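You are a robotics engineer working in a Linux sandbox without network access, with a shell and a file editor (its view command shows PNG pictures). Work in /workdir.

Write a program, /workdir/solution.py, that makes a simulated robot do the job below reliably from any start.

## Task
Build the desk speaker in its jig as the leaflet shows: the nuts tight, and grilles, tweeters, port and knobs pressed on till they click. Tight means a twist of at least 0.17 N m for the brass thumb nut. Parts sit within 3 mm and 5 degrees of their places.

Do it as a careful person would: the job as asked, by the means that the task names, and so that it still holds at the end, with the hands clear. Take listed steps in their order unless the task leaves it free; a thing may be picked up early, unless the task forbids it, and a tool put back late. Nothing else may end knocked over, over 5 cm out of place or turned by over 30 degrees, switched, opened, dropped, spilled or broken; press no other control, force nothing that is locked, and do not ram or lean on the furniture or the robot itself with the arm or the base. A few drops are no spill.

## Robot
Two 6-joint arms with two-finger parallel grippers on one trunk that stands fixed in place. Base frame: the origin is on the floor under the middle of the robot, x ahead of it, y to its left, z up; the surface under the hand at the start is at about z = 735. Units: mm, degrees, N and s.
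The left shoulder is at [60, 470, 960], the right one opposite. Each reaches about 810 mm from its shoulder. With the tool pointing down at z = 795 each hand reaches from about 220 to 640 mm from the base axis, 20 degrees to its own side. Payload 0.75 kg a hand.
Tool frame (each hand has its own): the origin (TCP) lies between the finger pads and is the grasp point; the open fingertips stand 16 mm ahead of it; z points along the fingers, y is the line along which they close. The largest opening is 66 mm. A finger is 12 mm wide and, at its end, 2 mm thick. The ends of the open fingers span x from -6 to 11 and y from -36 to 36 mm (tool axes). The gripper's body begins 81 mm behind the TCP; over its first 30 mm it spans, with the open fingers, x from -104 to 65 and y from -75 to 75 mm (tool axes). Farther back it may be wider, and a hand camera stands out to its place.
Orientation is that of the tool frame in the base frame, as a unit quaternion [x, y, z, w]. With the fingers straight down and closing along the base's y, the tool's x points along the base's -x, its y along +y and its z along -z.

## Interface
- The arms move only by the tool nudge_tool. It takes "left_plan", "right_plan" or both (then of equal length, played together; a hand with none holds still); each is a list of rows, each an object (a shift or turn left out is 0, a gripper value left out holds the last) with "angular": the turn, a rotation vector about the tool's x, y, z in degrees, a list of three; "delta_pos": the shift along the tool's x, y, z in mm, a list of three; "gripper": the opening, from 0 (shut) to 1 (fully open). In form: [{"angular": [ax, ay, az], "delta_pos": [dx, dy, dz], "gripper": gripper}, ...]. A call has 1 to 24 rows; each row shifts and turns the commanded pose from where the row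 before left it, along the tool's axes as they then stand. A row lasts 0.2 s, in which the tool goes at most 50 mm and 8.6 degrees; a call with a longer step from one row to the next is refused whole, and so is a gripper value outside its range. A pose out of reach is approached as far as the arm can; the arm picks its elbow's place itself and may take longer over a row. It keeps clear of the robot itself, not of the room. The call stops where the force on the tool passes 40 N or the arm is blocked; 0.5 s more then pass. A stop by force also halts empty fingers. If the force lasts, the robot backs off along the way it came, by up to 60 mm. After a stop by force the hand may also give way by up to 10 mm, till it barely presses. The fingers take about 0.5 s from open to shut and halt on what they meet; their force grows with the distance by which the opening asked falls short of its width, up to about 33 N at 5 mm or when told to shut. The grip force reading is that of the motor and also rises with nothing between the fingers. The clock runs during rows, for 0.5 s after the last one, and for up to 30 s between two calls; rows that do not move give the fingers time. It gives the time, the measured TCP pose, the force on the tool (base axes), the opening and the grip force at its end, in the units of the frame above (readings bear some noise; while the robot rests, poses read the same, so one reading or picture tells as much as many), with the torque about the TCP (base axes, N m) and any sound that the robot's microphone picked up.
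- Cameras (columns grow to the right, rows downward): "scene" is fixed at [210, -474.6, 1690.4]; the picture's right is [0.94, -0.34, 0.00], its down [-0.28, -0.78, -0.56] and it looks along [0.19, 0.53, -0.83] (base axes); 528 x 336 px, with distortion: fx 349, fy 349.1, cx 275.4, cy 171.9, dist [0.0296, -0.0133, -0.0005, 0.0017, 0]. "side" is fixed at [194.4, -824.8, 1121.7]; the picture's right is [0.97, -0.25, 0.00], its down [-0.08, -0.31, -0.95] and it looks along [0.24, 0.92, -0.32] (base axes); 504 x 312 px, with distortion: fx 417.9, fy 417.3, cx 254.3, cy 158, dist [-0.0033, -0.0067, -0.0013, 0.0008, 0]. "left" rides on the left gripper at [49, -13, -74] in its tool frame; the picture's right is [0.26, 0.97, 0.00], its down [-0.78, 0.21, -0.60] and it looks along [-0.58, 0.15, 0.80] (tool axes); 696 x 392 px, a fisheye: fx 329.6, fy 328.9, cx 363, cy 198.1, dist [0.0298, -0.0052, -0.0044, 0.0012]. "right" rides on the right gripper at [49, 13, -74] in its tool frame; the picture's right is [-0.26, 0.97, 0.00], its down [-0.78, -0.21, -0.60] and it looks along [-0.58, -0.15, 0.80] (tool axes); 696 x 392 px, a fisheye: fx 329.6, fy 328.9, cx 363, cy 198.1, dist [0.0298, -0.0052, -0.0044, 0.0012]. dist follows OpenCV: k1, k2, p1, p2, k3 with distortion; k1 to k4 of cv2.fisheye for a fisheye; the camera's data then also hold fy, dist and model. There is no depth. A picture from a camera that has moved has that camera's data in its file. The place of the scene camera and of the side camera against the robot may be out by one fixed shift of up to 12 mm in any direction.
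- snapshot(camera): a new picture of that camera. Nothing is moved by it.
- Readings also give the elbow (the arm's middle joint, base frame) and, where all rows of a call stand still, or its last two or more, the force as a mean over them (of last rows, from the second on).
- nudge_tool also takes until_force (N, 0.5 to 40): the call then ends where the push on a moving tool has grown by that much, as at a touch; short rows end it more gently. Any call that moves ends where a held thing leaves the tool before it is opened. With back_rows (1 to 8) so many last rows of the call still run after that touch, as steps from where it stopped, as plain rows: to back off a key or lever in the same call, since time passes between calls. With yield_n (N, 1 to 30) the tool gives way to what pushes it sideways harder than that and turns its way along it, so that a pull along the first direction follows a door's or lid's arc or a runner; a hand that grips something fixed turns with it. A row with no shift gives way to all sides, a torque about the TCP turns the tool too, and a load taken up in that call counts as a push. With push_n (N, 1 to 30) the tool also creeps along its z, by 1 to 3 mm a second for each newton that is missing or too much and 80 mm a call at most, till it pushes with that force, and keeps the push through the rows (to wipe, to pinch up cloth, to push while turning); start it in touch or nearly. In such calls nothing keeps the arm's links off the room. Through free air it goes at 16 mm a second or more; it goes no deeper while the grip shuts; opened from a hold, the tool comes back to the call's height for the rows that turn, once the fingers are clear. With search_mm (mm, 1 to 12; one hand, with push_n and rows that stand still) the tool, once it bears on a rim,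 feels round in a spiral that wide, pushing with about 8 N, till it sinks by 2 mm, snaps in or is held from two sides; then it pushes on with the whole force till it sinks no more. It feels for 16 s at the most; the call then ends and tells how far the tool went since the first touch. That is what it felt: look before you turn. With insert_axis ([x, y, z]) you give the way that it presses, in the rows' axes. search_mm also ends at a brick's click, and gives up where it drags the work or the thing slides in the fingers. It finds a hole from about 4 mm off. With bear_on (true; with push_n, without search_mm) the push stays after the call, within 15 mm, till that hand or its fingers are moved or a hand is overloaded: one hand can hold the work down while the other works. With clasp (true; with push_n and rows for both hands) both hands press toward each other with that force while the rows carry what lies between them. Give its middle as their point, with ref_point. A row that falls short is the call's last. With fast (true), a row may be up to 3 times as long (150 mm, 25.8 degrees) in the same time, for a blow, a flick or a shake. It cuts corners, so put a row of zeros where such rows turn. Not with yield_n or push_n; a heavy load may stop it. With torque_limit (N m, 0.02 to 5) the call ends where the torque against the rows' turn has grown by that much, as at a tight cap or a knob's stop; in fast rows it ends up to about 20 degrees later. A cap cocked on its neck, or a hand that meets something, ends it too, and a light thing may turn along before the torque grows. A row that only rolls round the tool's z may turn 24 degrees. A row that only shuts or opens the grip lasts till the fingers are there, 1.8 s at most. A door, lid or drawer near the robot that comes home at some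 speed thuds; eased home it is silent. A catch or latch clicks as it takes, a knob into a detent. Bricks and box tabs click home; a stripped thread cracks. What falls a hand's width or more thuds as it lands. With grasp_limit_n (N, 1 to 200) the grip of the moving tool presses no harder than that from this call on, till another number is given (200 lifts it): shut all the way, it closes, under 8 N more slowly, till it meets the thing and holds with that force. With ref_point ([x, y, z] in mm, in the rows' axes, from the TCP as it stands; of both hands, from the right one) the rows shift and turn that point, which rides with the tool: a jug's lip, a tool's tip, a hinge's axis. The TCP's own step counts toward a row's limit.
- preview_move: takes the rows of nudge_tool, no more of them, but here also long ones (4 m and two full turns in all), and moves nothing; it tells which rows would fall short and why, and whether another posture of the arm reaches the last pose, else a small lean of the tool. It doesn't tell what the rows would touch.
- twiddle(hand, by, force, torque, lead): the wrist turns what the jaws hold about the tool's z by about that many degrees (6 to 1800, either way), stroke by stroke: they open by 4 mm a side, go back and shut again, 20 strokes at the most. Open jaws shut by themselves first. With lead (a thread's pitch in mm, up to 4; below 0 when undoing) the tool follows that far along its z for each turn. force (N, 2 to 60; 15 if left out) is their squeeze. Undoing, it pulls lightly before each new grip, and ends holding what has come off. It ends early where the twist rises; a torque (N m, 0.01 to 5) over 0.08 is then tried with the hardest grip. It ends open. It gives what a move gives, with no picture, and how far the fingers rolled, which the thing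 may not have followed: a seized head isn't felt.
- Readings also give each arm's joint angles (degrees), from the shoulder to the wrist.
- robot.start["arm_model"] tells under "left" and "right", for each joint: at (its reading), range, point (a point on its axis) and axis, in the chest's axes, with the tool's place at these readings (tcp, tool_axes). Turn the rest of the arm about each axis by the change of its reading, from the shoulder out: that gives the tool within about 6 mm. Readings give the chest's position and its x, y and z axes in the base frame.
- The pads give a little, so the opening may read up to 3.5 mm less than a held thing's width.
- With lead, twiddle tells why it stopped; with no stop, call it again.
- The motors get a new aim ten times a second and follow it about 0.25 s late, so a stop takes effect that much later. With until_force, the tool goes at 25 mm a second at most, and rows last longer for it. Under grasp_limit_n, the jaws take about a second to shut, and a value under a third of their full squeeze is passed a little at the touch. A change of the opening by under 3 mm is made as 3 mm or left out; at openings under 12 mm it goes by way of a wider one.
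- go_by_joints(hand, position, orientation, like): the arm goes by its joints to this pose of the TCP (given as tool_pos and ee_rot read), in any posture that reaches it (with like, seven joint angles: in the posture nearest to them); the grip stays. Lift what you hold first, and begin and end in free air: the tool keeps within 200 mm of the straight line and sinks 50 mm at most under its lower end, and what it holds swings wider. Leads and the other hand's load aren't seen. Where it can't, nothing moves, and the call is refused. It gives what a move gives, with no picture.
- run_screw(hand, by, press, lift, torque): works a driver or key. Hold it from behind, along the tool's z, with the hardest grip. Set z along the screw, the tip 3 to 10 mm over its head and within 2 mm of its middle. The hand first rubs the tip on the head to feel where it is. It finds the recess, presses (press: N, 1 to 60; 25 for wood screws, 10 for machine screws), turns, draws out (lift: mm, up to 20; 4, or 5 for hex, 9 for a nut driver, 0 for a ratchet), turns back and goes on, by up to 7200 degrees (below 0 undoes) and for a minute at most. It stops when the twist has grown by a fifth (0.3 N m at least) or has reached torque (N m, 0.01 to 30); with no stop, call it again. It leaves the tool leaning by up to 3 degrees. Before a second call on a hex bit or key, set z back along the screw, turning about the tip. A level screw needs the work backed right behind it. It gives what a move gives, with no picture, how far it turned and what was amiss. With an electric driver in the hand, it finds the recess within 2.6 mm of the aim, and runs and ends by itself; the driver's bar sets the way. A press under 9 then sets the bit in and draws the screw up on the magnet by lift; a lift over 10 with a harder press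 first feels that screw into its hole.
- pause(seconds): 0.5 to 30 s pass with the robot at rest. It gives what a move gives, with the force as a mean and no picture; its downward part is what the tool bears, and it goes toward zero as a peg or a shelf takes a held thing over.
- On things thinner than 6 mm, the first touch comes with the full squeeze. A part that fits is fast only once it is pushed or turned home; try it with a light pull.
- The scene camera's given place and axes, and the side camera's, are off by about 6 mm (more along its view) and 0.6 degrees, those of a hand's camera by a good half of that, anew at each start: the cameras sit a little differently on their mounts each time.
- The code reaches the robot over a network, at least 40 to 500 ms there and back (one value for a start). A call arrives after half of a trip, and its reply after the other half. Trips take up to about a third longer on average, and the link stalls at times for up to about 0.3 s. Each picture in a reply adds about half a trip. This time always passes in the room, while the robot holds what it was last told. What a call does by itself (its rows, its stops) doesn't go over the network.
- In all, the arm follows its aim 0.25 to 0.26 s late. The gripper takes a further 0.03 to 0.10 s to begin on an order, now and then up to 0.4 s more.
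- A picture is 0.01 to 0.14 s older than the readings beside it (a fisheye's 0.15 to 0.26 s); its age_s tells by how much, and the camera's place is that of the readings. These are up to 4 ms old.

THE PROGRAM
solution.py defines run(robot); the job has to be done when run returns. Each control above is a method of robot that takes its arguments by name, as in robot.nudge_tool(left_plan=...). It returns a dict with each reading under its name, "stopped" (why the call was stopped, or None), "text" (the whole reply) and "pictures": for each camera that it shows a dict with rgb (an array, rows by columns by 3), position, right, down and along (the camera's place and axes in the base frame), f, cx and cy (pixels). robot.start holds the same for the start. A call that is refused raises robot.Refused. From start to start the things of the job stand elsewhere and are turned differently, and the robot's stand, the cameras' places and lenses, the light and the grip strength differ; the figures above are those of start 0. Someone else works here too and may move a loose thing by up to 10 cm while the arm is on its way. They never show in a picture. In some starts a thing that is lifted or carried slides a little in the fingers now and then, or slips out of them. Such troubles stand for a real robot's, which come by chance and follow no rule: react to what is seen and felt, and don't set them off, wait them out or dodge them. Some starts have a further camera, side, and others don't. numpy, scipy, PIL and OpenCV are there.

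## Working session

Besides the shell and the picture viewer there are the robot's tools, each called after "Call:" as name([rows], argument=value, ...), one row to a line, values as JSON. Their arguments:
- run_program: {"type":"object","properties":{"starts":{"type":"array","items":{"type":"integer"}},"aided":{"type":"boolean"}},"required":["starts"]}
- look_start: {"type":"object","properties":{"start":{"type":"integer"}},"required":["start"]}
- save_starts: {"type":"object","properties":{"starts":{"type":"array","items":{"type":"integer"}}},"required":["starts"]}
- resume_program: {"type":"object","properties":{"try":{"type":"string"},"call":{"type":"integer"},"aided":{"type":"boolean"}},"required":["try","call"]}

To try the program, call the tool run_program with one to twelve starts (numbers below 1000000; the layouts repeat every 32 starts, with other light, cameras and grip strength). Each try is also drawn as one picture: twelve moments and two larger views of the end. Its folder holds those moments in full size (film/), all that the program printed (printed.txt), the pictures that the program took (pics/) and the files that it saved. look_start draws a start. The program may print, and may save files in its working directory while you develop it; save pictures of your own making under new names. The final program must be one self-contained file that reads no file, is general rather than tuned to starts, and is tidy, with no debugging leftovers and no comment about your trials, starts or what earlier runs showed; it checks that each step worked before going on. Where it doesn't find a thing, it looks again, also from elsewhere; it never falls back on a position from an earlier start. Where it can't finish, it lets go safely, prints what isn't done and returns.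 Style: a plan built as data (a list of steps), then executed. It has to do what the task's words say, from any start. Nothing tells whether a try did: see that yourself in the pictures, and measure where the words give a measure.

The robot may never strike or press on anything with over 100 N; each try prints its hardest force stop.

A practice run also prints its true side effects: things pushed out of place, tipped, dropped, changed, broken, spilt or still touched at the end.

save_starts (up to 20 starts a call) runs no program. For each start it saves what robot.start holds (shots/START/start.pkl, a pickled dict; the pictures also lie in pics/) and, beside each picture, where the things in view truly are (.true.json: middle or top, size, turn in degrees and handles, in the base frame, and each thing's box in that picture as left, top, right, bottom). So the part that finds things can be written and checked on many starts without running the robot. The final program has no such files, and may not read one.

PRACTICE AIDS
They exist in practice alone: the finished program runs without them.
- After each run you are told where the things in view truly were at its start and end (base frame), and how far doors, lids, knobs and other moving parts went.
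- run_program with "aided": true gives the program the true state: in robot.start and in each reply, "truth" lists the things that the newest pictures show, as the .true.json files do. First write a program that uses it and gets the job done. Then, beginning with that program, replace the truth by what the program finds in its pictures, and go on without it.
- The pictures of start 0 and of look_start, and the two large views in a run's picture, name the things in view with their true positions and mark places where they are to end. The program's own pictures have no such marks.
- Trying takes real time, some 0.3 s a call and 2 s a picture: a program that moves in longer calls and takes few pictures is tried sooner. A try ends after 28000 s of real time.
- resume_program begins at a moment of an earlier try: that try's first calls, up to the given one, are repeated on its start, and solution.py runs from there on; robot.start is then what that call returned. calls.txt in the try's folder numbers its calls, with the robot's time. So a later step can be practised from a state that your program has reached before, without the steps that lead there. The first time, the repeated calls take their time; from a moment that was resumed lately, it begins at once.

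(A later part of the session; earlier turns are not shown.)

```bash
cd /workdir; cat src/j_move.py src/k_hand.py
```

```text
# ---------------------------------------------------------------------------------------------
# Getting about, and looking
# ---------------------------------------------------------------------------------------------

LOOK_BACK = 58.0
# How a part may sit otherwise in the grip, as twists in tool axes: as it was taken and after a slide, by its crispness.
GRIP_LEEWAYS = {True: ([1.2, 0.5, 1.2, 0.8, 1.0, 0.8], [4.0, 0.8, 5.0, 2.0, 9.0, 2.0]),
                False: ([3.0, 0.5, 1.2, 0.4, 1.0, 0.4], [4.0, 0.6, 4.0, 0.4, 9.0, 0.4])}
SLIDES = [(0, 0, 0, 0, 0, 0), (0, 0, 4, 0, 0, 0), (4, 0, 0, 0, 0, 0), (-4, 0, 0, 0, 0, 0), (0, 0, 0, 0, 7, 0), (0, 0, 0, 0, -7, 0)]


def station(side, x, y, z, yaw=0.0, pitch=0.0):
    """A pose of the left hand, or its mirror image for the right one."""
    return pose((x, MIRROR[side] * y, z), pointing(MIRROR[side] * yaw, pitch))


def parking(side):
    return station(side, 330, 430, 1000)


def vantage(side, point, height, turn):
    """A pose from which a hand's camera looks down on a point of the table, clear of the robot's body."""
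    bearing = np.degrees(np.arctan2(*(point[:2] - SHOULDER[side][:2])[::-1])) + turn
    x, y = point[:2] - 0.4 * height * rot_z(bearing)[:2, 0]
    return pose((max(x, TRUNK_FRONT + 100), y, TABLE + height), pointing(bearing, -5))


def overlook(part, hold):
    """A pose behind the grasp from which the whole of the part shows between the open fingers, a divider's face too."""
    kind = part.kind
    along = apply(inv(hold.G), kind.shape.rigid_edges[:, :3])[:, 0]
    back = np.clip(max(along.mean() + 10, along.max() - 22), 0, 55)
    aside = -40 * MIRROR[hold.side] * (kind is DIVIDER)
    return part.T @ hold.G @ pose((back, aside, hold.grip.point[2] - kind.height - LOOK_BACK))


class Scout:
    """Moves the hands over the bench and keeps track of where things are."""

    def __init__(self, robot):
        self.arms = Arms(robot)
        self.calibration = self.arms.calibration
        self.bench = Bench(self.calibration)
        self.hold = None

    def travel(self, side, goal, part=None, opening=None, rest=3):
        """Takes a hand, with the part that it may hold, over everything on the way to a pose."""
        arms, relief = self.arms, self.bench.relief(part)
        other = SIDES[1 - SIDES.index(side)]
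        if distance(arms.tool(other), parking(other)) > 40 and distance(goal, parking(side)) > 1:
            self.travel(other, parking(other), rest=0)
        points = hand_points(side, arms.width(side) if opening is None else max(opening, arms.width(side)))
        if part:
            points = np.vstack([points, apply(inv(self.hold.G), part.kind.shape.rigid_edges[:, :3])])
        start = arms.tool(side)
        samples = [arms.path(side, start, goal)(s) for s in np.linspace(0, 1, 30)]
        wanting = [relief.depths(apply(T, points))[-1] + 14 for T in samples]
        level = max([T[2, 3] + more for T, more in zip(samples, wanting) if more > 0], default=0)
        if level > start[2, 3] + 2:
            arms.rise(side, level - start[2, 3], 20)
        arms.anchor(side)
        start, above = arms.tool(side), lifted(goal, max(0, level - goal[2, 3]))
        path, last = arms.path(side, start, above), level < goal[2, 3] + 2
        allowed = [relief.overreach(apply(T, points)) for T in (start, above)]

        def clear_of_stands(s):
            excess = relief.overreach(apply(path(s), points)) - np.interp(s, (0, 1), allowed)
            return shifted(path(s), np.array([-max(excess, 0), 0, 0]))

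        if not (arms.follow(side, clear_of_stands, TRAVEL, opening, rest * last)
                and (last or arms.go(side, goal, 20, rest=rest))):
            raise Trouble(f"the {side} arm was stopped on its way")

    def survey(self):
        """Finds the cameras' mounts, the cabinet and the kit's parts."""
        arms, bench, pictures = self.arms, self.bench, {side: [] for side in SIDES}
        for side in SIDES:
            arms.anchor(side)
        for left, right, wanted in ((290, 290, True), (480, 100, True), (290, 290, False), (100, 480, True)):
            arms.go_both({"left": station("left", 350, left, 1035, 0, -14),
                          "right": station("right", 350, right, 1035, 0, -14)}, rest=3)
            for side in SIDES * wanted:
                pictures[side].append(arms.snapshot(side))
        for side in SIDES:
            self.calibration.mount[side] = find_mount([arms.robot.start["pictures"][side], *pictures[side]], arms.given[side])
        views = [arms.look(side, picture) for side in SIDES for picture in pictures[side]]
        if not bench.find_cabinet(views):
            raise Trouble("the cabinet is not in sight")
        for side in SIDES:
            x, y = bench.cabinet[:2, 3] * (1, MIRROR[side])
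            self.travel(side, station(side, x + 30, y + 215, 985, -80))
            views.append(arms.look(side))
        bench.calibrate(views)
        bench.find_parts(views)
        trace("calibration", self.calibration.x)
        trace("lacking", [kind.name for kind in bench.lacking()])

    def look_for(self, kind, near=None):
        """Looks for a part of a kind about a place, and then all over the bench."""
        grid = [self.bench.cabinet[:3, 3] + (x, y, 0) for x in (-150, 50) for y in range(-440, 441, 220)]
        if near is not None:
            grid = [near, near] + sorted(grid, key=lambda point: np.linalg.norm(point - near))
        for count, point in enumerate(grid):
            side = min(SIDES, key=lambda side: np.linalg.norm(point - SHOULDER[side]))
            self.arms.rise(side, max(0, TABLE + 130 - self.arms.tool(side)[2, 3]), 20)
            self.travel(side, vantage(side, point, 170, 35 * MIRROR[side] * (count % 2)), opening=FULL_OPENING)
            view = self.arms.look(side)
            found = self.bench.find_stray(view, kind, point)
            trace("look for", kind.name, point, found, self.bench.parts[-1].T[:3, 3])
            trace_fit("stray", view, self.bench.others()[-1:] * found)
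            if found:
                return
        raise Trouble(f"no {kind.name} is to be seen")

    def sight(self, view, part, radius, leeway):
        """Finds a standing part near where it was. Tells whether the picture shows it there."""
        kind, others, T = part.kind, self.bench.things(part) + self.bench.fixtures, part.T
        leeway = [leeway, leeway, 2.5, 0.5, 0.5, 0.01 if kind.round else leeway]
        fit = view.search(kind.shape, T, leeway, apply(T, kind.middle), radius, others)
        score = quality(view, kind, fit, others) if fit.count else 0.0
        trace("sight", kind.name, fit.share, fit.count, score, twist_between(T, fit.T, T[:3, 3]))
        trace_fit("sight", view, [(kind.shape, fit.T)], others)
        if score < 0.25:
            return False
        ray = apply(fit.T, kind.level * UP) - view.eye
        higher = (fit.T - T)[2, 3]
        part.T = shifted(fit.T, ray / ray[2] * (0.6 * kind.crisp * np.clip(higher, -4, 4) - higher))
        return True

    def see_held(self, view, part):
        """Finds how the part sits in the fingers."""
        hold, kind = self.hold, part.kind
        shape = Shape(pad_solids(self.arms.width(hold.side))) if kind is PAD else kind.shape
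        T, pads = view.tool @ inv(hold.G), apply(view.tool, PINCH)
        axes = np.kron(np.eye(2), view.tool[:3, :3])
        tight, loose = (axes @ np.diag(np.square(leeway)) @ axes.T for leeway in GRIP_LEEWAYS[kind.crisp])
        best = max(Fit(T, share=0.3), view.fit(shape, T, tight, pads, (), (8, 5, 3, 2)), key=lambda fit: fit.share)
        slid = max((view.fit(shape, twisted(T, axes @ twist, pads), loose, pads, (), (12, 8, 5, 3, 2), T) for twist in SLIDES),
                   key=lambda fit: fit.share)
        trace("held", kind.name, best.share, best.count, axes.T @ twist_between(T, best.T, pads),
              slid.share, axes.T @ twist_between(T, slid.T, pads))
        best = slid if slid.share > best.share + 0.12 else best
        trace_fit("held", view, [(shape, best.T)])
        hold.G, part.T = inv(best.T) @ view.tool, best.T

    def see_host(self, view, *without):
        """Finds the cabinet in a picture. Gives the fit, or None."""
        shape, T, others = self.bench.host, self.bench.cabinet, self.bench.others(*without)
        fit = view.search(shape, T, [3, 3, 2.5, 0.7, 0.7, 1.0], apply(view.tool, TIP), 20, others)
        trace("host", fit.share, fit.count, twist_between(T, fit.T, apply(view.tool, TIP)))
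        trace_fit("host", view, [(shape, fit.T)] + [
            pair for pair in others if np.linalg.norm(pair[1][:3, 3] - apply(view.tool, TIP)) < 90], others)
        return fit if fit.share > 0.35 and fit.count > 20 else None

    def see_seated(self, view, part, seat):
        """Finds a part about a pose in the cabinet's axes. Gives its twist from there, or None."""
        kind, believed = part.kind, self.bench.cabinet
        host = kind is not BAFFLE and self.see_host(view, part)
        cabinet = host.T if host else believed
        others = [(shape, cabinet @ inv(believed) @ T) for shape, T in self.bench.things(part)]
        T = cabinet @ seat
        middle = apply(T, kind.middle)
        leeway = [1, 0.5, 6, 0.4, 3, 0.4] if kind is DIVIDER else [3, 3, 4, 3, 3, 0.01 if kind.round else 3]
        fit = view.fit(kind.shape, T, leeway, middle, others, (8, 5, 3, 2))
        if fit.share < 0.6:
            wider = view.search(kind.shape, T, 2 * np.array(leeway), middle, 30, others)
            fit = wider if wider.share > fit.share + 0.1 else fit
        score = quality(view, kind, fit, others) if fit.count else 0.0
        trace("seated", kind.name, fit.share, fit.count, score, twist_between(T, fit.T, middle))
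        trace_fit("seated", view, [(kind.shape, fit.T)], others)
        if score < 0.2:
            return None
        part.T = believed @ inv(cabinet) @ fit.T
        return twist_between(T, fit.T, middle)


# ---------------------------------------------------------------------------------------------
# Taking a part, and feeling it into its seat
# ---------------------------------------------------------------------------------------------

CAUGHT = 2.4  # a part that stays this far above where it was sent has caught on something
SCRUB_FORCE, SCRUB_DRAG = 2.6, 2.0
WALL_FORCE = 0.35
# The shares of a slant's turn and shift, row by row, while a part is righted against the wall.
RIGHTING = [(1, 0.5), (1, 0), (1, -0.2), (0.85, -0.2), (0.7, -0.3), (0.55, -0.4), (0.4, -0.5), (0.2, -0.5), (0, -0.5)]
LANES = (0, 1.5, 0, -1.5, -3, -1, 1, 3, 1, -2)


class Handler(Scout):
    @property
    def held(self):
        """The pose of the held part."""
        return self.arms.tool(self.hold.side) @ inv(self.hold.G)

    @property
    def foot(self):
        """The middle of the held part's underside, in tool axes."""
        return inv(self.hold.G)[:3, 3]

    def height_over(self, T):
        return (self.held - T)[2, 3]

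    def felt(self, target):
        """The target, shifted level to under the held part."""
        return shifted(target, (self.held - target)[:3, 3] * (1, 1, 0))

    def carry(self, T, speed, rest=2):
        self.arms.go(self.hold.side, T @ self.hold.G, speed, rest=rest)

    def pick(self, part, leg):
        arms, hold, kind, side = self.arms, leg.hold, part.kind, leg.hold.side
        part.T = part.T @ leg.first_turn
        self.travel(side, overlook(part, hold), opening=FULL_OPENING)
        if not self.sight(arms.look(side), part, 30, 6.0):
            raise Lost("it is not where it was")
        depth = kind.height - hold.grip.point[2]
        arms.go(side, lifted(part.T @ hold.G, depth + 8), GENTLE, opening=hold.grip.width + PICK_SLACK, rest=3)
        if kind.round and not self.sight(arms.look(side), part, 10, 2.0):
            raise Lost("it is not where it was")
        grasp = part.T @ hold.G
        arms.go(side, grasp, 2 * CREEP, rest=2)
        miss = (inv(grasp) @ arms.tool(side))[:3, 3]
        trace("down", miss)
        if miss[2] < -4:
            arms.rise(side, depth + 15)
            raise Lost("the fingers came down on something")
        arms.play(Motion(arms, side).grip(0), grasp_limit_n=kind.squeeze)
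        trace("shut", arms.width(side), arms.reply[side + "_grip_force"], (inv(grasp) @ arms.tool(side))[:3, 3])
        if not 0.6 * hold.grip.width < arms.width(side) < hold.grip.width + 3:
            self.open_and_rise(side, max(hold.grip.width, arms.width(side)) + PICK_SLACK, depth + 15)
            raise Lost("the fingers missed it")
        self.hold, hold.planned = hold, leg.last_turn @ hold.G
        hold.G = hold.planned @ pose(miss * (1, 0, 1))
        arms.load[side], arms.gripped[side] = (kind.weight, apply(inv(hold.G), kind.middle)), arms.width(side)
        arms.rise(side, 25)

    def open_and_rise(self, side, opening, height):
        """Eases off whatever the hand bears, opens it and lifts it clear."""
        arms = self.arms
        arms.unload(side)
        here = arms.tool(side)
        motion = Motion(arms, side).to(here).rest(1).grip(opening)
        arms.play(motion.through(sum(paced(arms.path(side, here, lifted(here, height)), GENTLE), [])))

    def let_go(self, part):
        hold, part.T, self.hold = self.hold, self.held, None
        top = max(part.T[2, 3] + part.kind.height, self.bench.relief(part).top_under(part.T[:3, 3]))
        self.open_and_rise(hold.side, hold.grip.width + RELEASE_SLACK,
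                           top + 10 - apply(self.arms.tool(hold.side), TIP)[2])

    def feed(self, target, floor, free=()):
        """Lowers the held part by steps to a height over a pose, with long ones through the free heights.

        Tells whether it got there without catching."""
        while True:
            height = self.height_over(target)
            stride = min(14, height - free[0]) if free and free[0] + 4.5 < height < free[1] else 4.5
            height = max(floor, height - stride)
            self.carry(lifted(target, height), max(CREEP, stride / 2))
            trace("feed", height, twist_between(target, self.held, target[:3, 3]))
            if self.height_over(target) > height + CAUGHT:
                return False
            if height == floor:
                return True

    def scrub(self, target, radius, lanes=LANES):
        """Rubs the held part about on what it has caught on. Tells whether it sank.

        The arm is stiff only toward its shoulder, so the strokes go that way while their lane drifts aside."""
        side, caught = self.hold.side, self.height_over(target)
        self.arms.play(Motion(self.arms, side).to(lifted(target, caught) @ self.hold.G, -SCRUB_FORCE * UP, self.foot).rest(2))
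        trace("lean", twist_between(target, self.held, target[:3, 3]))
        if self.height_over(target) < caught - 2:
            return True
        out = unit((target[:3, 3] - SHOULDER[side]) * (1, 1, 0))
        aside = np.cross(UP, out)
        lane, bias = (self.held - target)[:3, 3] @ aside, 0.0
        for count, goal in enumerate(lanes):
            motion = Motion(self.arms, side)
            turn = upright(0, 0, 0, np.degrees(1.2 / radius) * np.sin(2.4 * count) if radius else 0)
            for row in range(9):
                way = (-1) ** (count + row // 3)
                swing = way * (2 * (row % 3) - 1) / 3 * (1.6 + 0.12 * count)
                T = shifted(target, swing * out + (bias + lane + (goal - lane) * (row + 1) / 9) * aside + caught * UP)
                motion.to(T @ turn @ self.hold.G, way * SCRUB_DRAG * out - SCRUB_FORCE * UP, self.foot)
            self.arms.play(motion)
            offset = (self.held - target)[:3, 3]
            trace("scrub", goal, offset @ aside, offset @ out, offset[2], twist_between(target, self.held, target[:3, 3])[3:])
            if offset[2] < caught - 2:
                return True
            lane, bias = goal, np.clip(bias + 0.6 * (goal - offset @ aside), -4, 4)
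        return False

    def work_down(self, kind, target, floor, enough, free=()):
        """Feeds the held part down, scrubbing where it catches above the height that is enough.

        Gives the pose that it then is over, or None where it doesn't go on."""
        for _ in range(6):
            if self.feed(target, floor, free) or self.height_over(target) <= enough:
                return target
            if not self.scrub(target, 0 if kind.round else kind.radius, () if kind is DIVIDER else LANES):
                break
            target = self.felt(target)
        return None

    def line_up(self, part, step):
        """Brings the held part to just over its first touch. Gives the pose that it is to be let go at, as seen."""
        seen = None
        for _ in range(4):
            view = self.arms.look(self.hold.side)
            self.see_held(view, part)
            fit = self.see_host(view)
            if fit and (seen is None or fit.count > seen.count / 2):
                seen = fit
            if seen is None:
                raise Trouble("the cabinet does not show")
            ready = lifted(seen.T @ step.release @ step.slant.pose(), step.entry + 6)
            miss = twist_between(self.held, ready, ready[:3, 3])
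            trace("line up", miss)
            if np.linalg.norm(miss[:2]) < 3 and -8 < miss[2] < 2.5 and np.linalg.norm(miss[3:]) < 2.0:
                break
            self.carry(ready, GENTLE, rest=3)
        return seen.T @ step.release

    def dip(self, part, step, target):
        """Puts the part's lowest corner in, brings that up to the walls, and rights the part about it.

        Gives the seat's pose as felt, or None where the corner doesn't go in."""
        slant, depth = step.slant, step.entry - step.slant.depth
        if slant is SQUARE:
            return target
        if self.work_down(part.kind, target @ slant.pose(), depth, depth + CAUGHT) is None:
            return None
        off_wall = unit(target[:3, :3] @ slant.shift)
        aside = np.cross(UP, off_wall)
        target = shifted(target, apply(self.held - target @ slant.pose(), slant.corner) @ aside * aside)
        trace("corner in", twist_between(target @ slant.pose(), self.held, apply(target, slant.corner) + depth * UP))
        poses = [lifted(target @ slant.pose(*shares), depth) @ self.hold.G for shares in RIGHTING]
        self.arms.play(Motion(self.arms, self.hold.side).through(poses, -WALL_FORCE * off_wall, self.foot).rest(2))
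        trace("dipped", twist_between(target, self.held, target[:3, 3] + depth * UP))
        return self.felt(target)

    def insert(self, part, step):
        """Works the held part down into its seat, with a new look for each try."""
        for _ in range(3):
            aimed = self.line_up(part, step)
            target = self.dip(part, step, aimed)
            if target is not None and self.work_down(
                    part.kind, target, -2.0, min(6.5, 0.55 * step.entry), (8, step.entry - 7)) is not None:
                return
            self.back_out(aimed, step)
        raise Trouble("it does not go in")

    def back_out(self, target, step):
        self.arms.rise(self.hold.side, step.entry + 12 - self.height_over(target), 2 * CREEP, rest=3)

    def square(self, part):
        """Levels a divider in the grip, by pressing its edge on the cabinet's end wall."""
        hold, side = self.hold, self.hold.side
        hold.G = turned(hold.G, hold.planned[:3, :3] @ hold.G[:3, :3].T, apply(hold.G, PINCH))
        wall = self.bench.cabinet @ pose((0, MIRROR[side] * END_WALL, RIM))
        self.travel(side, lifted(wall, 14) @ hold.G, part)
        self.feed(wall, -2.0, (4, 30))
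        self.arms.press(side, (9,), PINCH)
        trace("squared", twist_between(wall, self.held, wall[:3, 3]))
        self.arms.rise(side, 20)
```

```bash
cd /workdir; cat src/l_work.py src/m_run.py; cat tmp/devtail.py; cat tmp/build.py
```

```text
# ---------------------------------------------------------------------------------------------
# Fixing the parts
# ---------------------------------------------------------------------------------------------

GRIP_PRESSES, TIP_PRESSES = (11, 17), (14, 22, 28, 33)
RUNNING_PINCH = 2.2  # by this much the opening falls short of a nut while it runs freely
THREAD_LEAD = 0.85
BEARING_TWIST, TIGHT_TWIST = 0.1, 0.25
SLOT_DEPTH = 18.0  # a divider gets this deep only with both ends in their slots
SLOT_AIMS = (0, 1.5, -1.5, 3, -3)
MOST_TRIES = 9


class Builder(Handler):
    def set_down(self, part, step):
        self.see_held(self.arms.look(self.hold.side), part)
        target = self.bench.cabinet @ step.seat
        self.feed(target, -3.5, (4, 40))
        self.let_go(part)
        part.T = upright(*part.T[:2, 3], target[2, 3], yaw_of(part.T))

    def lay_in(self, part, step):
        self.insert(part, step)
        self.leave(part, step)

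    def slide_in(self, part, step):
        """Gets a divider into its slots, the near end first. The aim of the end that catches is varied."""
        catches = [0, 0]
        for _ in range(MOST_TRIES):
            near, far = (SLOT_AIMS[count % len(SLOT_AIMS)] for count in catches)
            aimed = self.line_up(part, step) @ turned(
                pose((0, near, 0)), rot_z(np.degrees(far / part.kind.size[0])), step.slant.corner)
            target = self.dip(part, step, aimed)
            if target is not None:
                self.feed(target, -2.0, (8, step.entry - 24))
                if self.height_over(target) < step.entry - SLOT_DEPTH:
                    trace("slide from", self.height_over(target))
                    return self.leave(part, step)
            catches[target is not None] += 1
            trace("catches", catches)
            self.back_out(aimed, step)
            self.square(part)
            self.travel(self.hold.side, step.approach(self.bench.cabinet) @ self.hold.G, part)
        raise Trouble("it does not go in")

    def leave(self, part, step):
        """Lets the part go, and looks whether it sits in its seat."""
        hold = self.hold
        self.let_go(part)
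        part.T, hold.G = self.bench.cabinet @ step.seat, hold.planned
        self.travel(hold.side, overlook(part, hold), opening=FULL_OPENING)
        twist = self.see_seated(self.arms.look(hold.side), part, step.seat)
        if twist is None:
            raise Lost("it is not in its seat")
        aside, turn, tilt = (np.linalg.norm(twist[axes]) for axes in ([0, 1], [3, 4, 5], [3, 4]))
        if aside > step.slack or abs(twist[2]) > 3.7 or turn > 5 or np.radians(tilt) * part.kind.radius > 5:
            raise Trouble("it sits askew")

    def click_in(self, part, step):
        """Pushes the part home in the grip, or else with the fingertips on its rim."""
        arms, side = self.arms, self.hold.side
        snaps = arms.snaps
        self.insert(part, step)
        R = arms.tool(side)[:3, :3]
        corner = TIP + np.array([TIP_HALF_WIDTH * np.clip(-R[2, 0] / 0.1, -1, 1), 0, 0])
        top = pose(apply(self.held, part.kind.level * UP) - R @ corner, R)
        snapped = arms.snaps > snaps or arms.press(side, GRIP_PRESSES, self.foot)
        self.let_go(part)
        if snapped:
            return
        trace("unsnapped", arms.play(Motion(arms, side).rest(2)), self.see_seated(arms.look(side), part, step.seat))
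        for _ in range(2):
            arms.go(side, lifted(top, 5), GENTLE, opening=part.kind.rim, rest=1)
            arms.go(side, lifted(top, -2.5), CREEP, rest=1)
            trace("on top", twist_between(top, arms.tool(side), apply(top, corner)), arms.width(side))
            snapped = arms.press(side, TIP_PRESSES, corner)
            arms.rise(side, 15)
            arms.anchor(side)
            if snapped:
                return
        raise Trouble("it does not click")

    def swing(self, motion, T, start, end, force=NO_FORCE):
        """Adds the rows that turn the hand clockwise about a nut at T, from one angle to another."""
        def path(s):
            return T @ upright(0, 0, 0, -start - s * (end - start)) @ self.hold.G
        speed = 22 - 0.2 * abs(self.hold.pitch)
        return motion.through(sum(paced(path, TRAVEL, speed), []), force, self.foot)

    def start_thread(self, part, step):
        """Turns the nut on its stud till it stands a light pull. Gives its seat's pose."""
        arms, side, stroke = self.arms, self.hold.side, self.hold.stroke
        for _ in range(3):
            target = self.line_up(part, step)
            self.feed(target, 0)
            self.scrub(target, 0, LANES[:1])
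            height = self.height_over(target)
            arms.play(self.swing(Motion(arms, side, True), lifted(target, height), 0, stroke, -SCRUB_FORCE * UP).rest(2))
            trace("first stroke", stroke, twist_between(target, self.held, target[:3, 3]), arms.twist(side))
            before = self.held
            self.carry(lifted(before, 7), CREEP)
            trace("pulled", self.height_over(before))
            if self.height_over(before) < 3.5:
                self.carry(before, CREEP)
                return self.felt(target)
            self.back_out(target, step)
            arms.play(self.swing(Motion(arms, side, True), lifted(target, step.entry + 14), stroke, 0).rest(3))
        raise Trouble("its thread does not catch")

    def regrip(self, T, angle):
        """Opens the fingers and turns them back round the nut."""
        side = self.hold.side
        motion = Motion(self.arms, side, True).grip(self.hold.grip.width + PICK_SLACK)
        self.arms.play(self.swing(motion, T, angle, 0).rest(2))

    def tighten(self, T, idle):
        """Turns the nut on by small steps in the hardest grip, as long as it may be bearing.

        idle: the twist that the wrist reads on a free nut. Gives the angle, and the twist beyond that."""
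        arms, side = self.arms, self.hold.side
        arms.play(Motion(arms, side).grip(0))
        angle, twist = 0.0, 0.0
        while twist < TIGHT_TWIST and angle < (self.hold.stroke if twist > BEARING_TWIST else min(50, self.hold.stroke)):
            angle += 4 if twist > BEARING_TWIST else 10
            arms.play(Motion(arms, side).to(T @ upright(0, 0, 0, -angle) @ self.hold.G).rest(1))
            twist = arms.twist(side) - idle
            trace("tighten", angle, twist, twist_between(T, self.held, T[:3, 3]), arms.width(side))
        return angle, twist

    def screw_on(self, part, step):
        """Runs the nut down stroke by stroke in a light grip. Near the end each stroke begins by tightening."""
        arms, hold, side, stroke = self.arms, self.hold, self.hold.side, self.hold.stroke
        seat, angle, idle = self.start_thread(part, step), stroke, []
        height, hold.G = self.height_over(seat), hold.planned
        arms.unload(side)
        for count in range(5000 // stroke):
            self.regrip(lifted(seat, height), angle)
            if count % (450 // stroke) == 0:
                seen = self.see_seated(arms.look(side), part, lifted(step.seat, height))
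                height = np.clip(height + (0 if seen is None else 0.7 * seen[2]), 0, step.entry)
            T, angle, twist = lifted(seat, height), 0, 0
            if len(idle) > 2 and (height < 2 or count * stroke > 2600):
                angle, twist = self.tighten(T, np.median(idle))
            if twist >= TIGHT_TWIST:
                return self.let_go(part)
            if angle < stroke:
                motion = Motion(arms, side, True).grip(hold.grip.width - RUNNING_PINCH)
                arms.play(self.swing(motion, T, angle, stroke).rest(2))
                angle, idle = stroke, idle + [arms.twist(side)]
                trace("stroke", height, arms.twist(side), twist_between(seat, self.held, seat[:3, 3]), arms.width(side))
            height = max(0, height - THREAD_LEAD * stroke / 360)
        self.let_go(part)
        raise Trouble("it does not get tight")

    def choose(self, step):
        """The loose part that suits a step best, and its first carry."""
        if not self.bench.loose(step.kind):
            self.look_for(step.kind)
        seat = self.bench.cabinet @ step.seat
        part, leg = min(((part, Planner(self.bench, part).first_leg(step)) for part in self.bench.loose(step.kind)),
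                        key=lambda pair: pair[1].cost + distance(pair[0].T, seat) / 300)
        if leg.hold is None:
            raise Trouble(f"the {step.kind.name} is out of reach")
        trace("LEG", step.kind.name, leg.cost, leg.step.finish, leg.hold.side, leg.hold.pitch, leg.hold.stroke, part.T[:3, 3],
              yaw_and_tilt(part.T @ leg.first_turn @ leg.hold.G)[0], (self.bench.cabinet @ leg.step.seat)[:3, 3],
              yaw_and_tilt(self.bench.cabinet @ leg.step.release @ leg.last_turn @ leg.hold.G)[0])
        return part, leg

    def put_back(self, part, T):
        """Takes the held part back to where it was picked up."""
        self.travel(self.hold.side, lifted(T, 25) @ self.hold.G, part)
        self.see_held(self.arms.look(self.hold.side), part)
        self.work_down(part.kind, T, -3.5, 6)
        self.let_go(part)
        part.T = T

    def attempt(self, part, leg):
        """One carry. A part that doesn't go in is put back."""
        self.pick(part, leg)
        source = part.T @ inv(leg.last_turn)
        try:
            self.travel(leg.hold.side, leg.step.approach(self.bench.cabinet) @ leg.hold.G, part)
            getattr(self, leg.step.finish)(part, leg.step)
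        except Lost:
            raise
        except Trouble:
            if self.hold:
                self.put_back(part, source)
            raise

    def fit(self, step):
        """Does one step of the plan, trying again where something goes wrong."""
        for _ in range(MOST_TRIES):
            part, leg = self.choose(step)
            try:
                self.attempt(part, leg)
                if leg.step is step:
                    return self.bench.mark_fitted(part, step.seat)
            except Lost as trouble:
                trace("LOST", step.kind.name, trouble)
                near, self.hold = (self.held if self.hold else part.T)[:3, 3], None
                self.bench.parts.remove(part)
                self.look_for(step.kind, near)
            except Trouble as trouble:
                trace("TROUBLE", step.kind.name, trouble)
        raise Trouble(f"the {step.kind.name} could not be fitted")

    def withdraw(self):
        for side in SIDES:
            self.travel(side, parking(side), rest=0)


# ---------------------------------------------------------------------------------------------
# The plan, in the leaflet's order
# ---------------------------------------------------------------------------------------------

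# The fingers have room beside the battery only while they lean away from the near wall.
LEANING = Slant((18.5, 0, 0), (0, 15, 0), (-0.7, 0, 0))
DROPPED = Slant((0, 0, 0), (0, 0, 0), (0, 0, 12))
BATTERY_CORNER = Slant((18.5, 33, 0), (-4, 0, 0), (-2, -3, 0), 5)
DIVIDER_CORNER = Slant((-60.4, 0, 0), (0, -8, 0), (2.5, 0, 0), 11)

PLAN = [
    Step(BATTERY, (-26, 0, FLOOR), 7.5, "lay_in", release=LEANING, slant=BATTERY_CORNER, hover=(0, 0, 28)),
    Step(AMPLIFIER, (31, 0, FLOOR), 9.0, "lay_in", hover=(-3, 0, 28)),
    Step(DIVIDER, (0, -42, FLOOR), 61.0, "slide_in", slant=DIVIDER_CORNER, stop=(0, 42, FLOOR)),
    Step(DIVIDER, (0, 42, FLOOR), 61.0, "slide_in", slant=DIVIDER_CORNER),
    Step(PAD, (0, -84.5, FLOOR), 49.0, "lay_in", release=DROPPED, slack=2.3, stop=(0, 84.5, FLOOR)),
    Step(PAD, (0, 84.5, FLOOR), 49.0, "lay_in", release=DROPPED, slack=2.3),
    Step(BAFFLE, (0, 0, RIM), 20.0, "lay_in", hover=(42, 0, 9), slack=8),
    *[Step(NUT, (x, y, FACE), 8.3, "screw_on", hover=(0, 0, 22)) for x, y in STUDS],
    *[Step(DRIVER, (-18, y, FACE - 21), 21.0, "lay_in") for y in (78, -78)],
    *[Step(GRILLE, (-18, y, FACE), 9.0, "click_in") for y in (78, -78)],
    Step(PORT, (-26, 0, FACE - 35.4), 35.4, "click_in"),
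    *[Step(TWEETER, (38, y, FACE - 10.5), 10.5, "click_in") for y in (78, -78)],
    *[Step(KNOB, (39, y, FACE + 1), 10.0, "click_in") for y in (16, -16)],
]


def run(robot):
    builder = Builder(robot)
    builder.survey()
    for step in PLAN:
        try:
            builder.fit(step)
        except Trouble as trouble:
            print(trouble)
    builder.withdraw()


# ---- development only ----
import pickle as _pickle, traceback as _traceback, time as _time
np.set_printoptions(suppress=True, precision=2, linewidth=250)
_LOG, _STATE = [], {"calls": 0, "time": 0.0, "file": None}


def _short(x):
    if isinstance(x, (float, np.floating)): return "%.2f" % x
    if isinstance(x, np.ndarray): return "[" + " ".join("%.1f" % v if abs(v) >= 10 else "%.2f" % v for v in x.ravel()) + "]"
    if isinstance(x, tuple): return "(" + " ".join(map(_short, x)) + ")"
    return str(x)


def trace(*a):
    if _STATE["file"] is None: _STATE["file"] = open("trace.txt", "w")
    print("%d %.0fs" % (_STATE["calls"], _STATE["time"]), *map(_short, a), file=_STATE["file"], flush=True)


def trace_fit(tag, view, things, others=()):
    im = (255 * (np.clip(view.image, 0, 255) / 255.) ** .8 * np.where(view.free, 1, .8)[..., None]).astype(np.uint8)[..., ::-1]
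    z = cv2.warpAffine(im, np.array([[2, 0, 0], [0, 2, 0]], float), (1392, 784), flags=cv2.INTER_CUBIC)
    for sh, T in things:
        rows, st = sh.seen(view, T, [o for o in others if o[1] is not T], most=5000)
        if not len(rows): continue
        px, n = view.normals(apply(T, rows[:, :3]), rows[:, 3:6] @ T[:3, :3].T); off, m = view.edge_offsets(px, n, st, 2)
        for p, o, k in zip(px, off, m):
            cv2.circle(z, tuple(np.rint(p * 32).astype(int)), 18, (0, 255, 0) if abs(o) < 1 and k > .02 else (255, 0, 255), -1, cv2.LINE_AA, 4)
    cv2.imwrite("o%04d_%s.jpg" % (_STATE["calls"], tag), z, [cv2.IMWRITE_JPEG_QUALITY, 85])
    _LOG.append(dict(fit=tag, call=_STATE["calls"], side=view.side, q=view.q, cam=view.T, tool=view.tool, poses=[T for _, T in things]))


class _Proxy:
    def __init__(self, robot):
        self._robot, self.start, self.Refused = robot, robot.start, robot.Refused
        _LOG.append(dict(start=self._slim(robot.start)))

    @staticmethod
    def _slim(r):
        r = dict(r)
        if r.get("pictures"): r["pictures"] = {c: {k: v for k, v in p.items() if k != "rgb"} for c, p in r["pictures"].items()}
        return r

    def __getattr__(self, name):
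        def call(**kw):
            _STATE["calls"] += 1
            if _STATE["time"] > _STATE.get("limit", 4000): raise RuntimeError("time limit")
            try: r = getattr(self._robot, name)(**kw)
            except self.Refused as e:
                trace("REFUSED", name, str(e)[:200]); _LOG.append(dict(name=name, kw=kw, refused=str(e))); raise
            _STATE["time"] = r.get("time", _STATE["time"])
            _LOG.append(dict(name=name, kw=kw, reply=self._slim(r)))
            odd = [l for l in r["text"].split("\n") if l and not (l.startswith(("left_", "right_", "chest", "time", "stops so far")) or "joints allow" in l)]
            if name != "snapshot" and (odd or r.get("stopped")): trace("SAID", name, r.get("stopped"), " | ".join(odd)[:420])
            return r
        return call


def _variant_deep():
    DIVIDER.grips = [Grip((-30, 0, 30), 6, pitches=OUTWARD_PITCHES)]


def _variant_pivot():
    own = Builder.slide_in

    def slide_in(self, part, step):
        hold, side = self.hold, self.hold.side
        wall = self.bench.cabinet @ pose((0, MIRROR[side] * END_WALL, RIM)) @ turned(pose(), rot_y(10), np.array([60.4, 0, 0]))
        self.travel(side, lifted(wall, 14) @ hold.G, part)
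        self.see_held(self.arms.look(side), part)
        for h in np.arange(4, -13, -2.0):
            self.carry(lifted(wall, h), CREEP)
            trace("pivot test", h, self.height_over(wall) - h)
        self.arms.rise(side, 25, rest=3)
        self.see_held(self.arms.look(side), part)
        self.square(part)
        self.travel(side, step.approach(self.bench.cabinet) @ hold.G, part)
        own(self, part, step)
        _variant_deep()
    Builder.slide_in = slide_in


def _variant_short():
    global MOST_TRIES
    MOST_TRIES = 5
    _STATE["limit"] = 850


_run = run


def run(robot):
    global PLAN
    key = tuple(round(v) for v in robot.start["left_tool_pos"])
    near = [k for k in _STEPS if np.abs(np.subtract(k, key)).max() < 3]
    if near:
        PLAN = [PLAN[i] for i in _STEPS[near[0]][0]]
        for name in _STEPS[near[0]][1]: globals()['_variant_' + name]()
    began = _time.time()
    try: _run(_Proxy(robot))
    except Exception: print(_traceback.format_exc()[-900:])
    finally:
        print("robot %.0f s, real %.0f s, %d calls" % (_STATE["time"], _time.time() - began, _STATE["calls"]))
        _pickle.dump(_LOG, open("log.pkl", "wb"))
"""build.py [final] [start:steps ...]"""
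import sys,glob,pickle,re,ast
src=''.join(open(f).read() for f in sorted(glob.glob('/workdir/src/[a-z]_*.py')))
if sys.argv[1:2]==['final']:
    lines=src.split('\n'); drop=set()
    for n in ast.walk(ast.parse(src)):
        if isinstance(n,ast.Expr) and isinstance(n.value,ast.Call) and getattr(n.value.func,'id','').startswith('trace'): drop|=set(range(n.lineno-1,n.end_lineno))
    src='\n'.join(l for i,l in enumerate(lines) if i not in drop)
else:
    steps={}
    for a in sys.argv[1:]:
        s,l,*v=a.split(':'); st=pickle.load(open(f'/workdir/shots/{s}/start.pkl','rb'))
        steps[tuple(round(v) for v in st['left_tool_pos'])]=([int(i) for i in l.split(',') if i] if l!='all' else list(range(20)),v)
    src+=open('/workdir/tmp/devtail.py').read()+f'\n\n_STEPS = {steps}\n'
compile(src,'solution.py','exec'); open('/workdir/solution.py','w').write(src)
```

```bash
cd /workdir; cat tmp/pad1.py; echo -----; cat tmp/pad2.py; echo -----; cat tmp/fitsdb.py; echo ----; cat tmp/ed.py; echo ---; cat tmp/r2.py; echo ---; cat tmp/ct.py; ls; ls runs 2>/dev/null | tail -20
```

```text
from fitsdb import *
class Cushion(Shape):
    def __init__(self,size,radius,colour,crease=1.0):
        super().__init__([box(span(0,size[0]),span(0,size[1]),(0,size[2]),colour)],3.0)
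        self.radius,self.middle,self.crease=radius,size[2]/2*UP,crease
        self.core=Shape([box(span(0,size[0]-2*radius),span(0,size[1]-2*radius),(radius,size[2]-radius),colour)],2.0).rigid_edges
    def seen(self,view,T,others=(),most=None):
        points,tangents=self.core[:,:3],self.core[:,3:6]
        sight=apply(inv(T),view.eye)-points
        corner=np.sign(points-self.middle)*(1-np.abs(tangents))
        facing=(sight*corner>self.radius).sum(1)
        out=unit(np.cross(sight,tangents)); out*=np.sign((out*corner).sum(1))[:,None]
        out[facing==2]=unit(corner[facing==2])
        rows=np.c_[points+self.radius*out,tangents][(facing==1)|(facing==2)&(self.crease>0)]
        points=apply(T,rows[:,:3])
        reach=cast_scene([(self,lifted(T,-500)),*others],view.eye,unit(points-view.eye))[0]
        rows=rows[view.shows(view.project(points))&(reach>np.linalg.norm(points-view.eye,axis=1)-3)]
        return rows,np.zeros((len(rows),3))
D=[]
for s in (5,7,12,19,23,24,26,27,16):
    run=f'014_start{s}'; F=fits(run); T=[l.split() for l in open(f'/workdir/runs/{run}/trace.txt')]
    for i,t in enumerate(T):
        if t[2:4]==['seated','pad'] and float(t[6])>.5:
            c=int(t[0]); hc=max(int(u[0]) for u in T[:i] if u[2:4]==['held','pad'])
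            feed=[u for u in T[:i] if u[2]=='feed'][-1]; feed=np.array([float(x.strip('[]')) for x in feed[4:]])
            g=lambda c,tag:[f for f in F if f['call']==c and f['fit']==tag][0]
            D.append(dict(s=s,c=c,seated=g(c,'seated'),host=g(c,'host'),held=g(hc,'held'),feed=feed))
for d in D: d['v']=view_of(d['seated']); d['vh']=view_of(d['held'])
def check(d,sh,lee=(3,3,.3,.2,.2,3)):
    cab=d['host']['poses'][0]; y=np.sign(apply(inv(cab),d['seated']['poses'][0][:3,3])[1])*84.5; T=cab@pose((0,y,FLOOR))
    oth=[(CABINET.shape,cab)]+[(DIVIDER.shape,cab@pose((0,k,FLOOR))) for k in(42,-42)]
    f=d['v'].fit(sh,T,np.array(lee),apply(T,14*UP),oth,(8,5,3,2)); return f,twist_between(T,f.T,apply(T,14*UP)),oth
if __name__=='__main__':
  for size,r in [((78,46,28),x) for x in (1,2,3,4)]:
    sh=Cushion(size,r,FOAM); R=[check(d,sh,(3,3,4,3,3,3)) for d in D]; Q=[check(d,sh) for d in D]
    print(size,r,'free share %.2f'%np.mean([f.share for f,_,_ in R]),'z',np.array([t[2] for _,t,_ in R]).round(1),'flat share %.2f'%np.mean([f.share for f,_,_ in Q]))
-----
from pad1 import *
for size,r in [((78,46,28),2.5),((78,46,28),3),((77.5,45.5,28),2.5),((77,45,28),2),((77.5,46,27.5),2.5),((78,45.5,27.5),2.5),((77,46,28),2.5),((78,45,28),2.5)]:
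    sh=Cushion(size,r,FOAM); Q=[check(d,sh,(3,3,.7,.3,.3,3)) for d in D]; print(size,r,'%.3f'%np.mean([f.share for f,_,_ in Q]))
sh=Cushion((78,46,28),2.5,FOAM); ims=[]; ih=[]
for d in D:
    f,t,oth=check(d,sh,(3,3,.7,.3,.3,3)); v=d['vh']; T0=d['held']['poses'][0]; pads=apply(v.tool,PINCH); axes=np.kron(np.eye(2),v.tool[:3,:3])
    out=[]
    for dw in (0,1.5):
        hs=Cushion((78,d['held']['width']+dw,28),2.5,FOAM)
        h=v.fit(hs,T0,axes@np.diag(np.square([3,.6,3,1,3,1]))@axes.T,pads,(),(8,5,3,2)); dd=twist_between(T0,h.T,T0[:3,3]); out.append((h.share,dd[[0,1,2,4]],(t-d['feed']-dd)[:2]))
    print(d['s'],d['c'],'%.2f'%f.share,t[[0,1,2,5]].round(1),'old res',(t-d['feed'])[:2].round(1),*['| %.2f %s res %s'%(a,b.round(1),c.round(1)) for a,b,c in out])
    ims.append(overlay(d['v'],[(sh,f.T)],1.6,(240,0,480,240),oth)); ih.append(overlay(v,[(hs,h.T)],1.3,(200,0,500,295)))
tile(ims,5); tile(ih,5,'/workdir/tmp/b.png')
-----
from dev import *
import os,re
def fits(run):
    """every traced fit of a run with its picture"""
    L=pickle.load(open(f'/workdir/runs/{run}/log.pkl','rb')); files=sorted(f for f in glob.glob(f'/workdir/runs/{run}/pics/*.png') if not os.path.basename(f).startswith('000'))
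    tr={}
    for l in open(f'/workdir/runs/{run}/trace.txt'):
        w=l.split()
        if w[2] in('sight','check','held'): tr[(int(w[0]),w[2])]=w[3]
    k=-1; out=[]; width={}
    for l in L:
        if l.get('name')=='snapshot' and 'reply' in l: k+=1
        if 'reply' in l: width.update({h:l['reply'][h+'_width'] for h in SIDES if h+'_width' in l['reply']})
        if 'fit' in l: out.append(dict(l,run=run,file=files[k],width=width[l['side']],name=tr.get((l['call'],l['fit'] if l['fit']!='host' else 'held'))))
    return out
def view_of(f):
    v=View(loadpic(f['file']),f['cam']); v.tool=f['tool']
    for c in finger_pieces(f['width']): v.hide(apply(f['tool'],c))
    v.gains=white_balance(v); return v
def crop(f,T,z,half,size=330,things=None):
    v=view_of(f); c=v.project(apply(T,(0,0,z))); r=max(12,half*329/np.linalg.norm(apply(T,(0,0,z))-v.eye)); s=size/2/r
    if things: im=overlay(v,things,s,(c[0]-r,c[1]-r,c[0]+r+1,c[1]+r+1))[:size,:size]
    else:
        im=(255*(loadpic(f['file'])['rgb']/255.)**.75).astype(np.uint8)[...,::-1]
        im=cv2.warpAffine(im,np.array([[s,0,-(c[0]-r)*s],[0,s,-(c[1]-r)*s]]),(size,size),flags=cv2.INTER_CUBIC)
    im=np.ascontiguousarray(im); cv2.putText(im,'%s %d %s'%(f['run'][4:].replace('start',''),f['call'],f['fit']),(3,12),0,.42,(0,255,255),1); return im
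R8=[f'008_start{s}' for s in (0,16,5,9,23,2)]
----
def sub(f,a,b):
    f='/workdir/src/'+f+'.py'; s=open(f).read(); assert s.count(a)==1,(f,a,s.count(a)); open(f,'w').write(s.replace(a,b))
def block(f,a,b,new):
    f='/workdir/src/'+f+'.py'; s=open(f).read(); assert s.count(a)==1,(f,a,s.count(a)); i=s.index(a); j=s.index(b,i+1) if b else len(s); open(f,'w').write(s[:i]+new+s[j:])
---
exec(open('/workdir/tmp/dev.py').read())
def bench_at(x,y,steps):
    cal=Calibration(); cal.x[24:]=x,y,0; b=Bench(cal)
    for i in steps:
        p=Part(PLAN[i].kind,b.cabinet@PLAN[i].seat); b.parts.append(p); b.mark_fitted(p,PLAN[i].seat)
    return b
CABS=[(430,80),(480,-70),(480,-20),(480,30),(480,80),(480,130),(530,30),(530,80),(530,130)]
if __name__=='__main__':
  for i in map(int,sys.argv[1].split(',')):
    st=PLAN[i]
    for x,y in CABS:
        b=bench_at(x,y,range(i)); part=Part(st.kind,upright(300,300,TABLE)); P=Planner(b,part)
        holds=[Hold(s,g,t) for s in SIDES for g in st.kind.grips for t in g.turns]; tb=P.giving(holds,st)
        out=[]
        for s in SIDES:
            hs=sorted((h for h in tb if h.side==s),key=lambda h:tb[h][0])
            if hs:
                h=hs[0]; T=b.cabinet@st.release@tb[h][1]@h.G
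                out.append('%s %.1f p%d g%s yaw%.0f str%.0f st%d d%s'%(s[0],tb[h][0],h.pitch,h.grip.point.astype(int).tolist(),yaw_and_tilt(T)[0],stretch(s,T),h.stroke,np.round(P.relief.depths(apply(T,P.points[s,RELEASE_SLACK]))).astype(int).tolist()))
        print(i,st.kind.name,(x,y),' | '.join(out))
---
"""ct.py run_start [from [to]] : compact trace"""
import sys,re
r=sys.argv[1]; a=int(sys.argv[2]) if len(sys.argv)>2 else 0; b=int(sys.argv[3]) if len(sys.argv)>3 else 10**9
out=[];cur=''
def nums(s): return [float(x) for x in re.findall(r'-?\d+\.?\d*',s)]
def f(v): return ' '.join(('%.1f'%x).replace('-0.0','0').replace('0.0','0') if abs(x)<.05 else ('%.1f'%x if abs(x)<100 else '%.0f'%x) for x in v)
for l in open(f'/workdir/runs/{r}/trace.txt'):
    m=re.match(r'(\d+) (\d+)s (.*)',l)
    if not m: continue
    c,t,s=int(m[1]),m[2],m[3]
    if not a<=c<=b: continue
    w=s.split()[0]; n=nums(s)
    if w in('places','kind','calibrate','calibration','mount','cabinet','host','down','lean') or 'go_by_j' in s and w=='SAID': continue
    if w=='feed': cur+=' f%.0f/%.0f'%(n[0],n[3]); continue
    if w=='scrub': cur+=' s%.0f'%n[3]; continue
    if w=='held':
        big=max(map(abs,n[2:8]))>2 or (n[8]>n[0]+.12)
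        if big: cur+=' held(%.2f %s)'%((n[8],f(n[9:])) if n[8]>n[0]+.12 else (n[0],f(n[2:8])))
        continue
    if w=='line': cur+=' L'; continue
    if w=='shut': cur+=' shut%.1f'%n[0]; continue
    if w=='sight': cur+=' sight(q%.2f %s)'%(n[2],f(n[3:6]+n[8:])); continue
    if w=='dipped': cur+=' dip(%s)'%f(n[:3]); continue
    if w=='press': cur+=' p%.0f/%.1f'%(n[0],n[3]); continue
    if w=='stroke': cur+=' st(%.1f %.2f)'%(n[0],n[1]); continue
    if w=='tighten': cur+=' t%.0f/%.2f'%(n[0],n[1]); continue
    if w=='seated': cur+=' seat(q%.2f %s)'%(n[2],f(n[3:])); continue
    if w=='CHECK': continue
    s=re.sub(r'(-?\d+\.\d)\d',r'\1',s)
    if w=='LEG': out.append(cur); cur='%d %ss %s'%(c,t,s[4:150])
    else: cur+=' |%d %s|'%(c,s[:150])
out.append(cur); print('\n'.join(x for x in out if x))
pics
runs
shots
solution.py
src
src_008
src_013
src_014
start0
tmp
013_start18
013_start2
013_start23
013_start24
013_start3
013_start5
013_start7
013_start9
014_start12
014_start13
014_start16
014_start17
014_start19
014_start21
014_start23
014_start24
014_start26
014_start27
014_start5
014_start7
```

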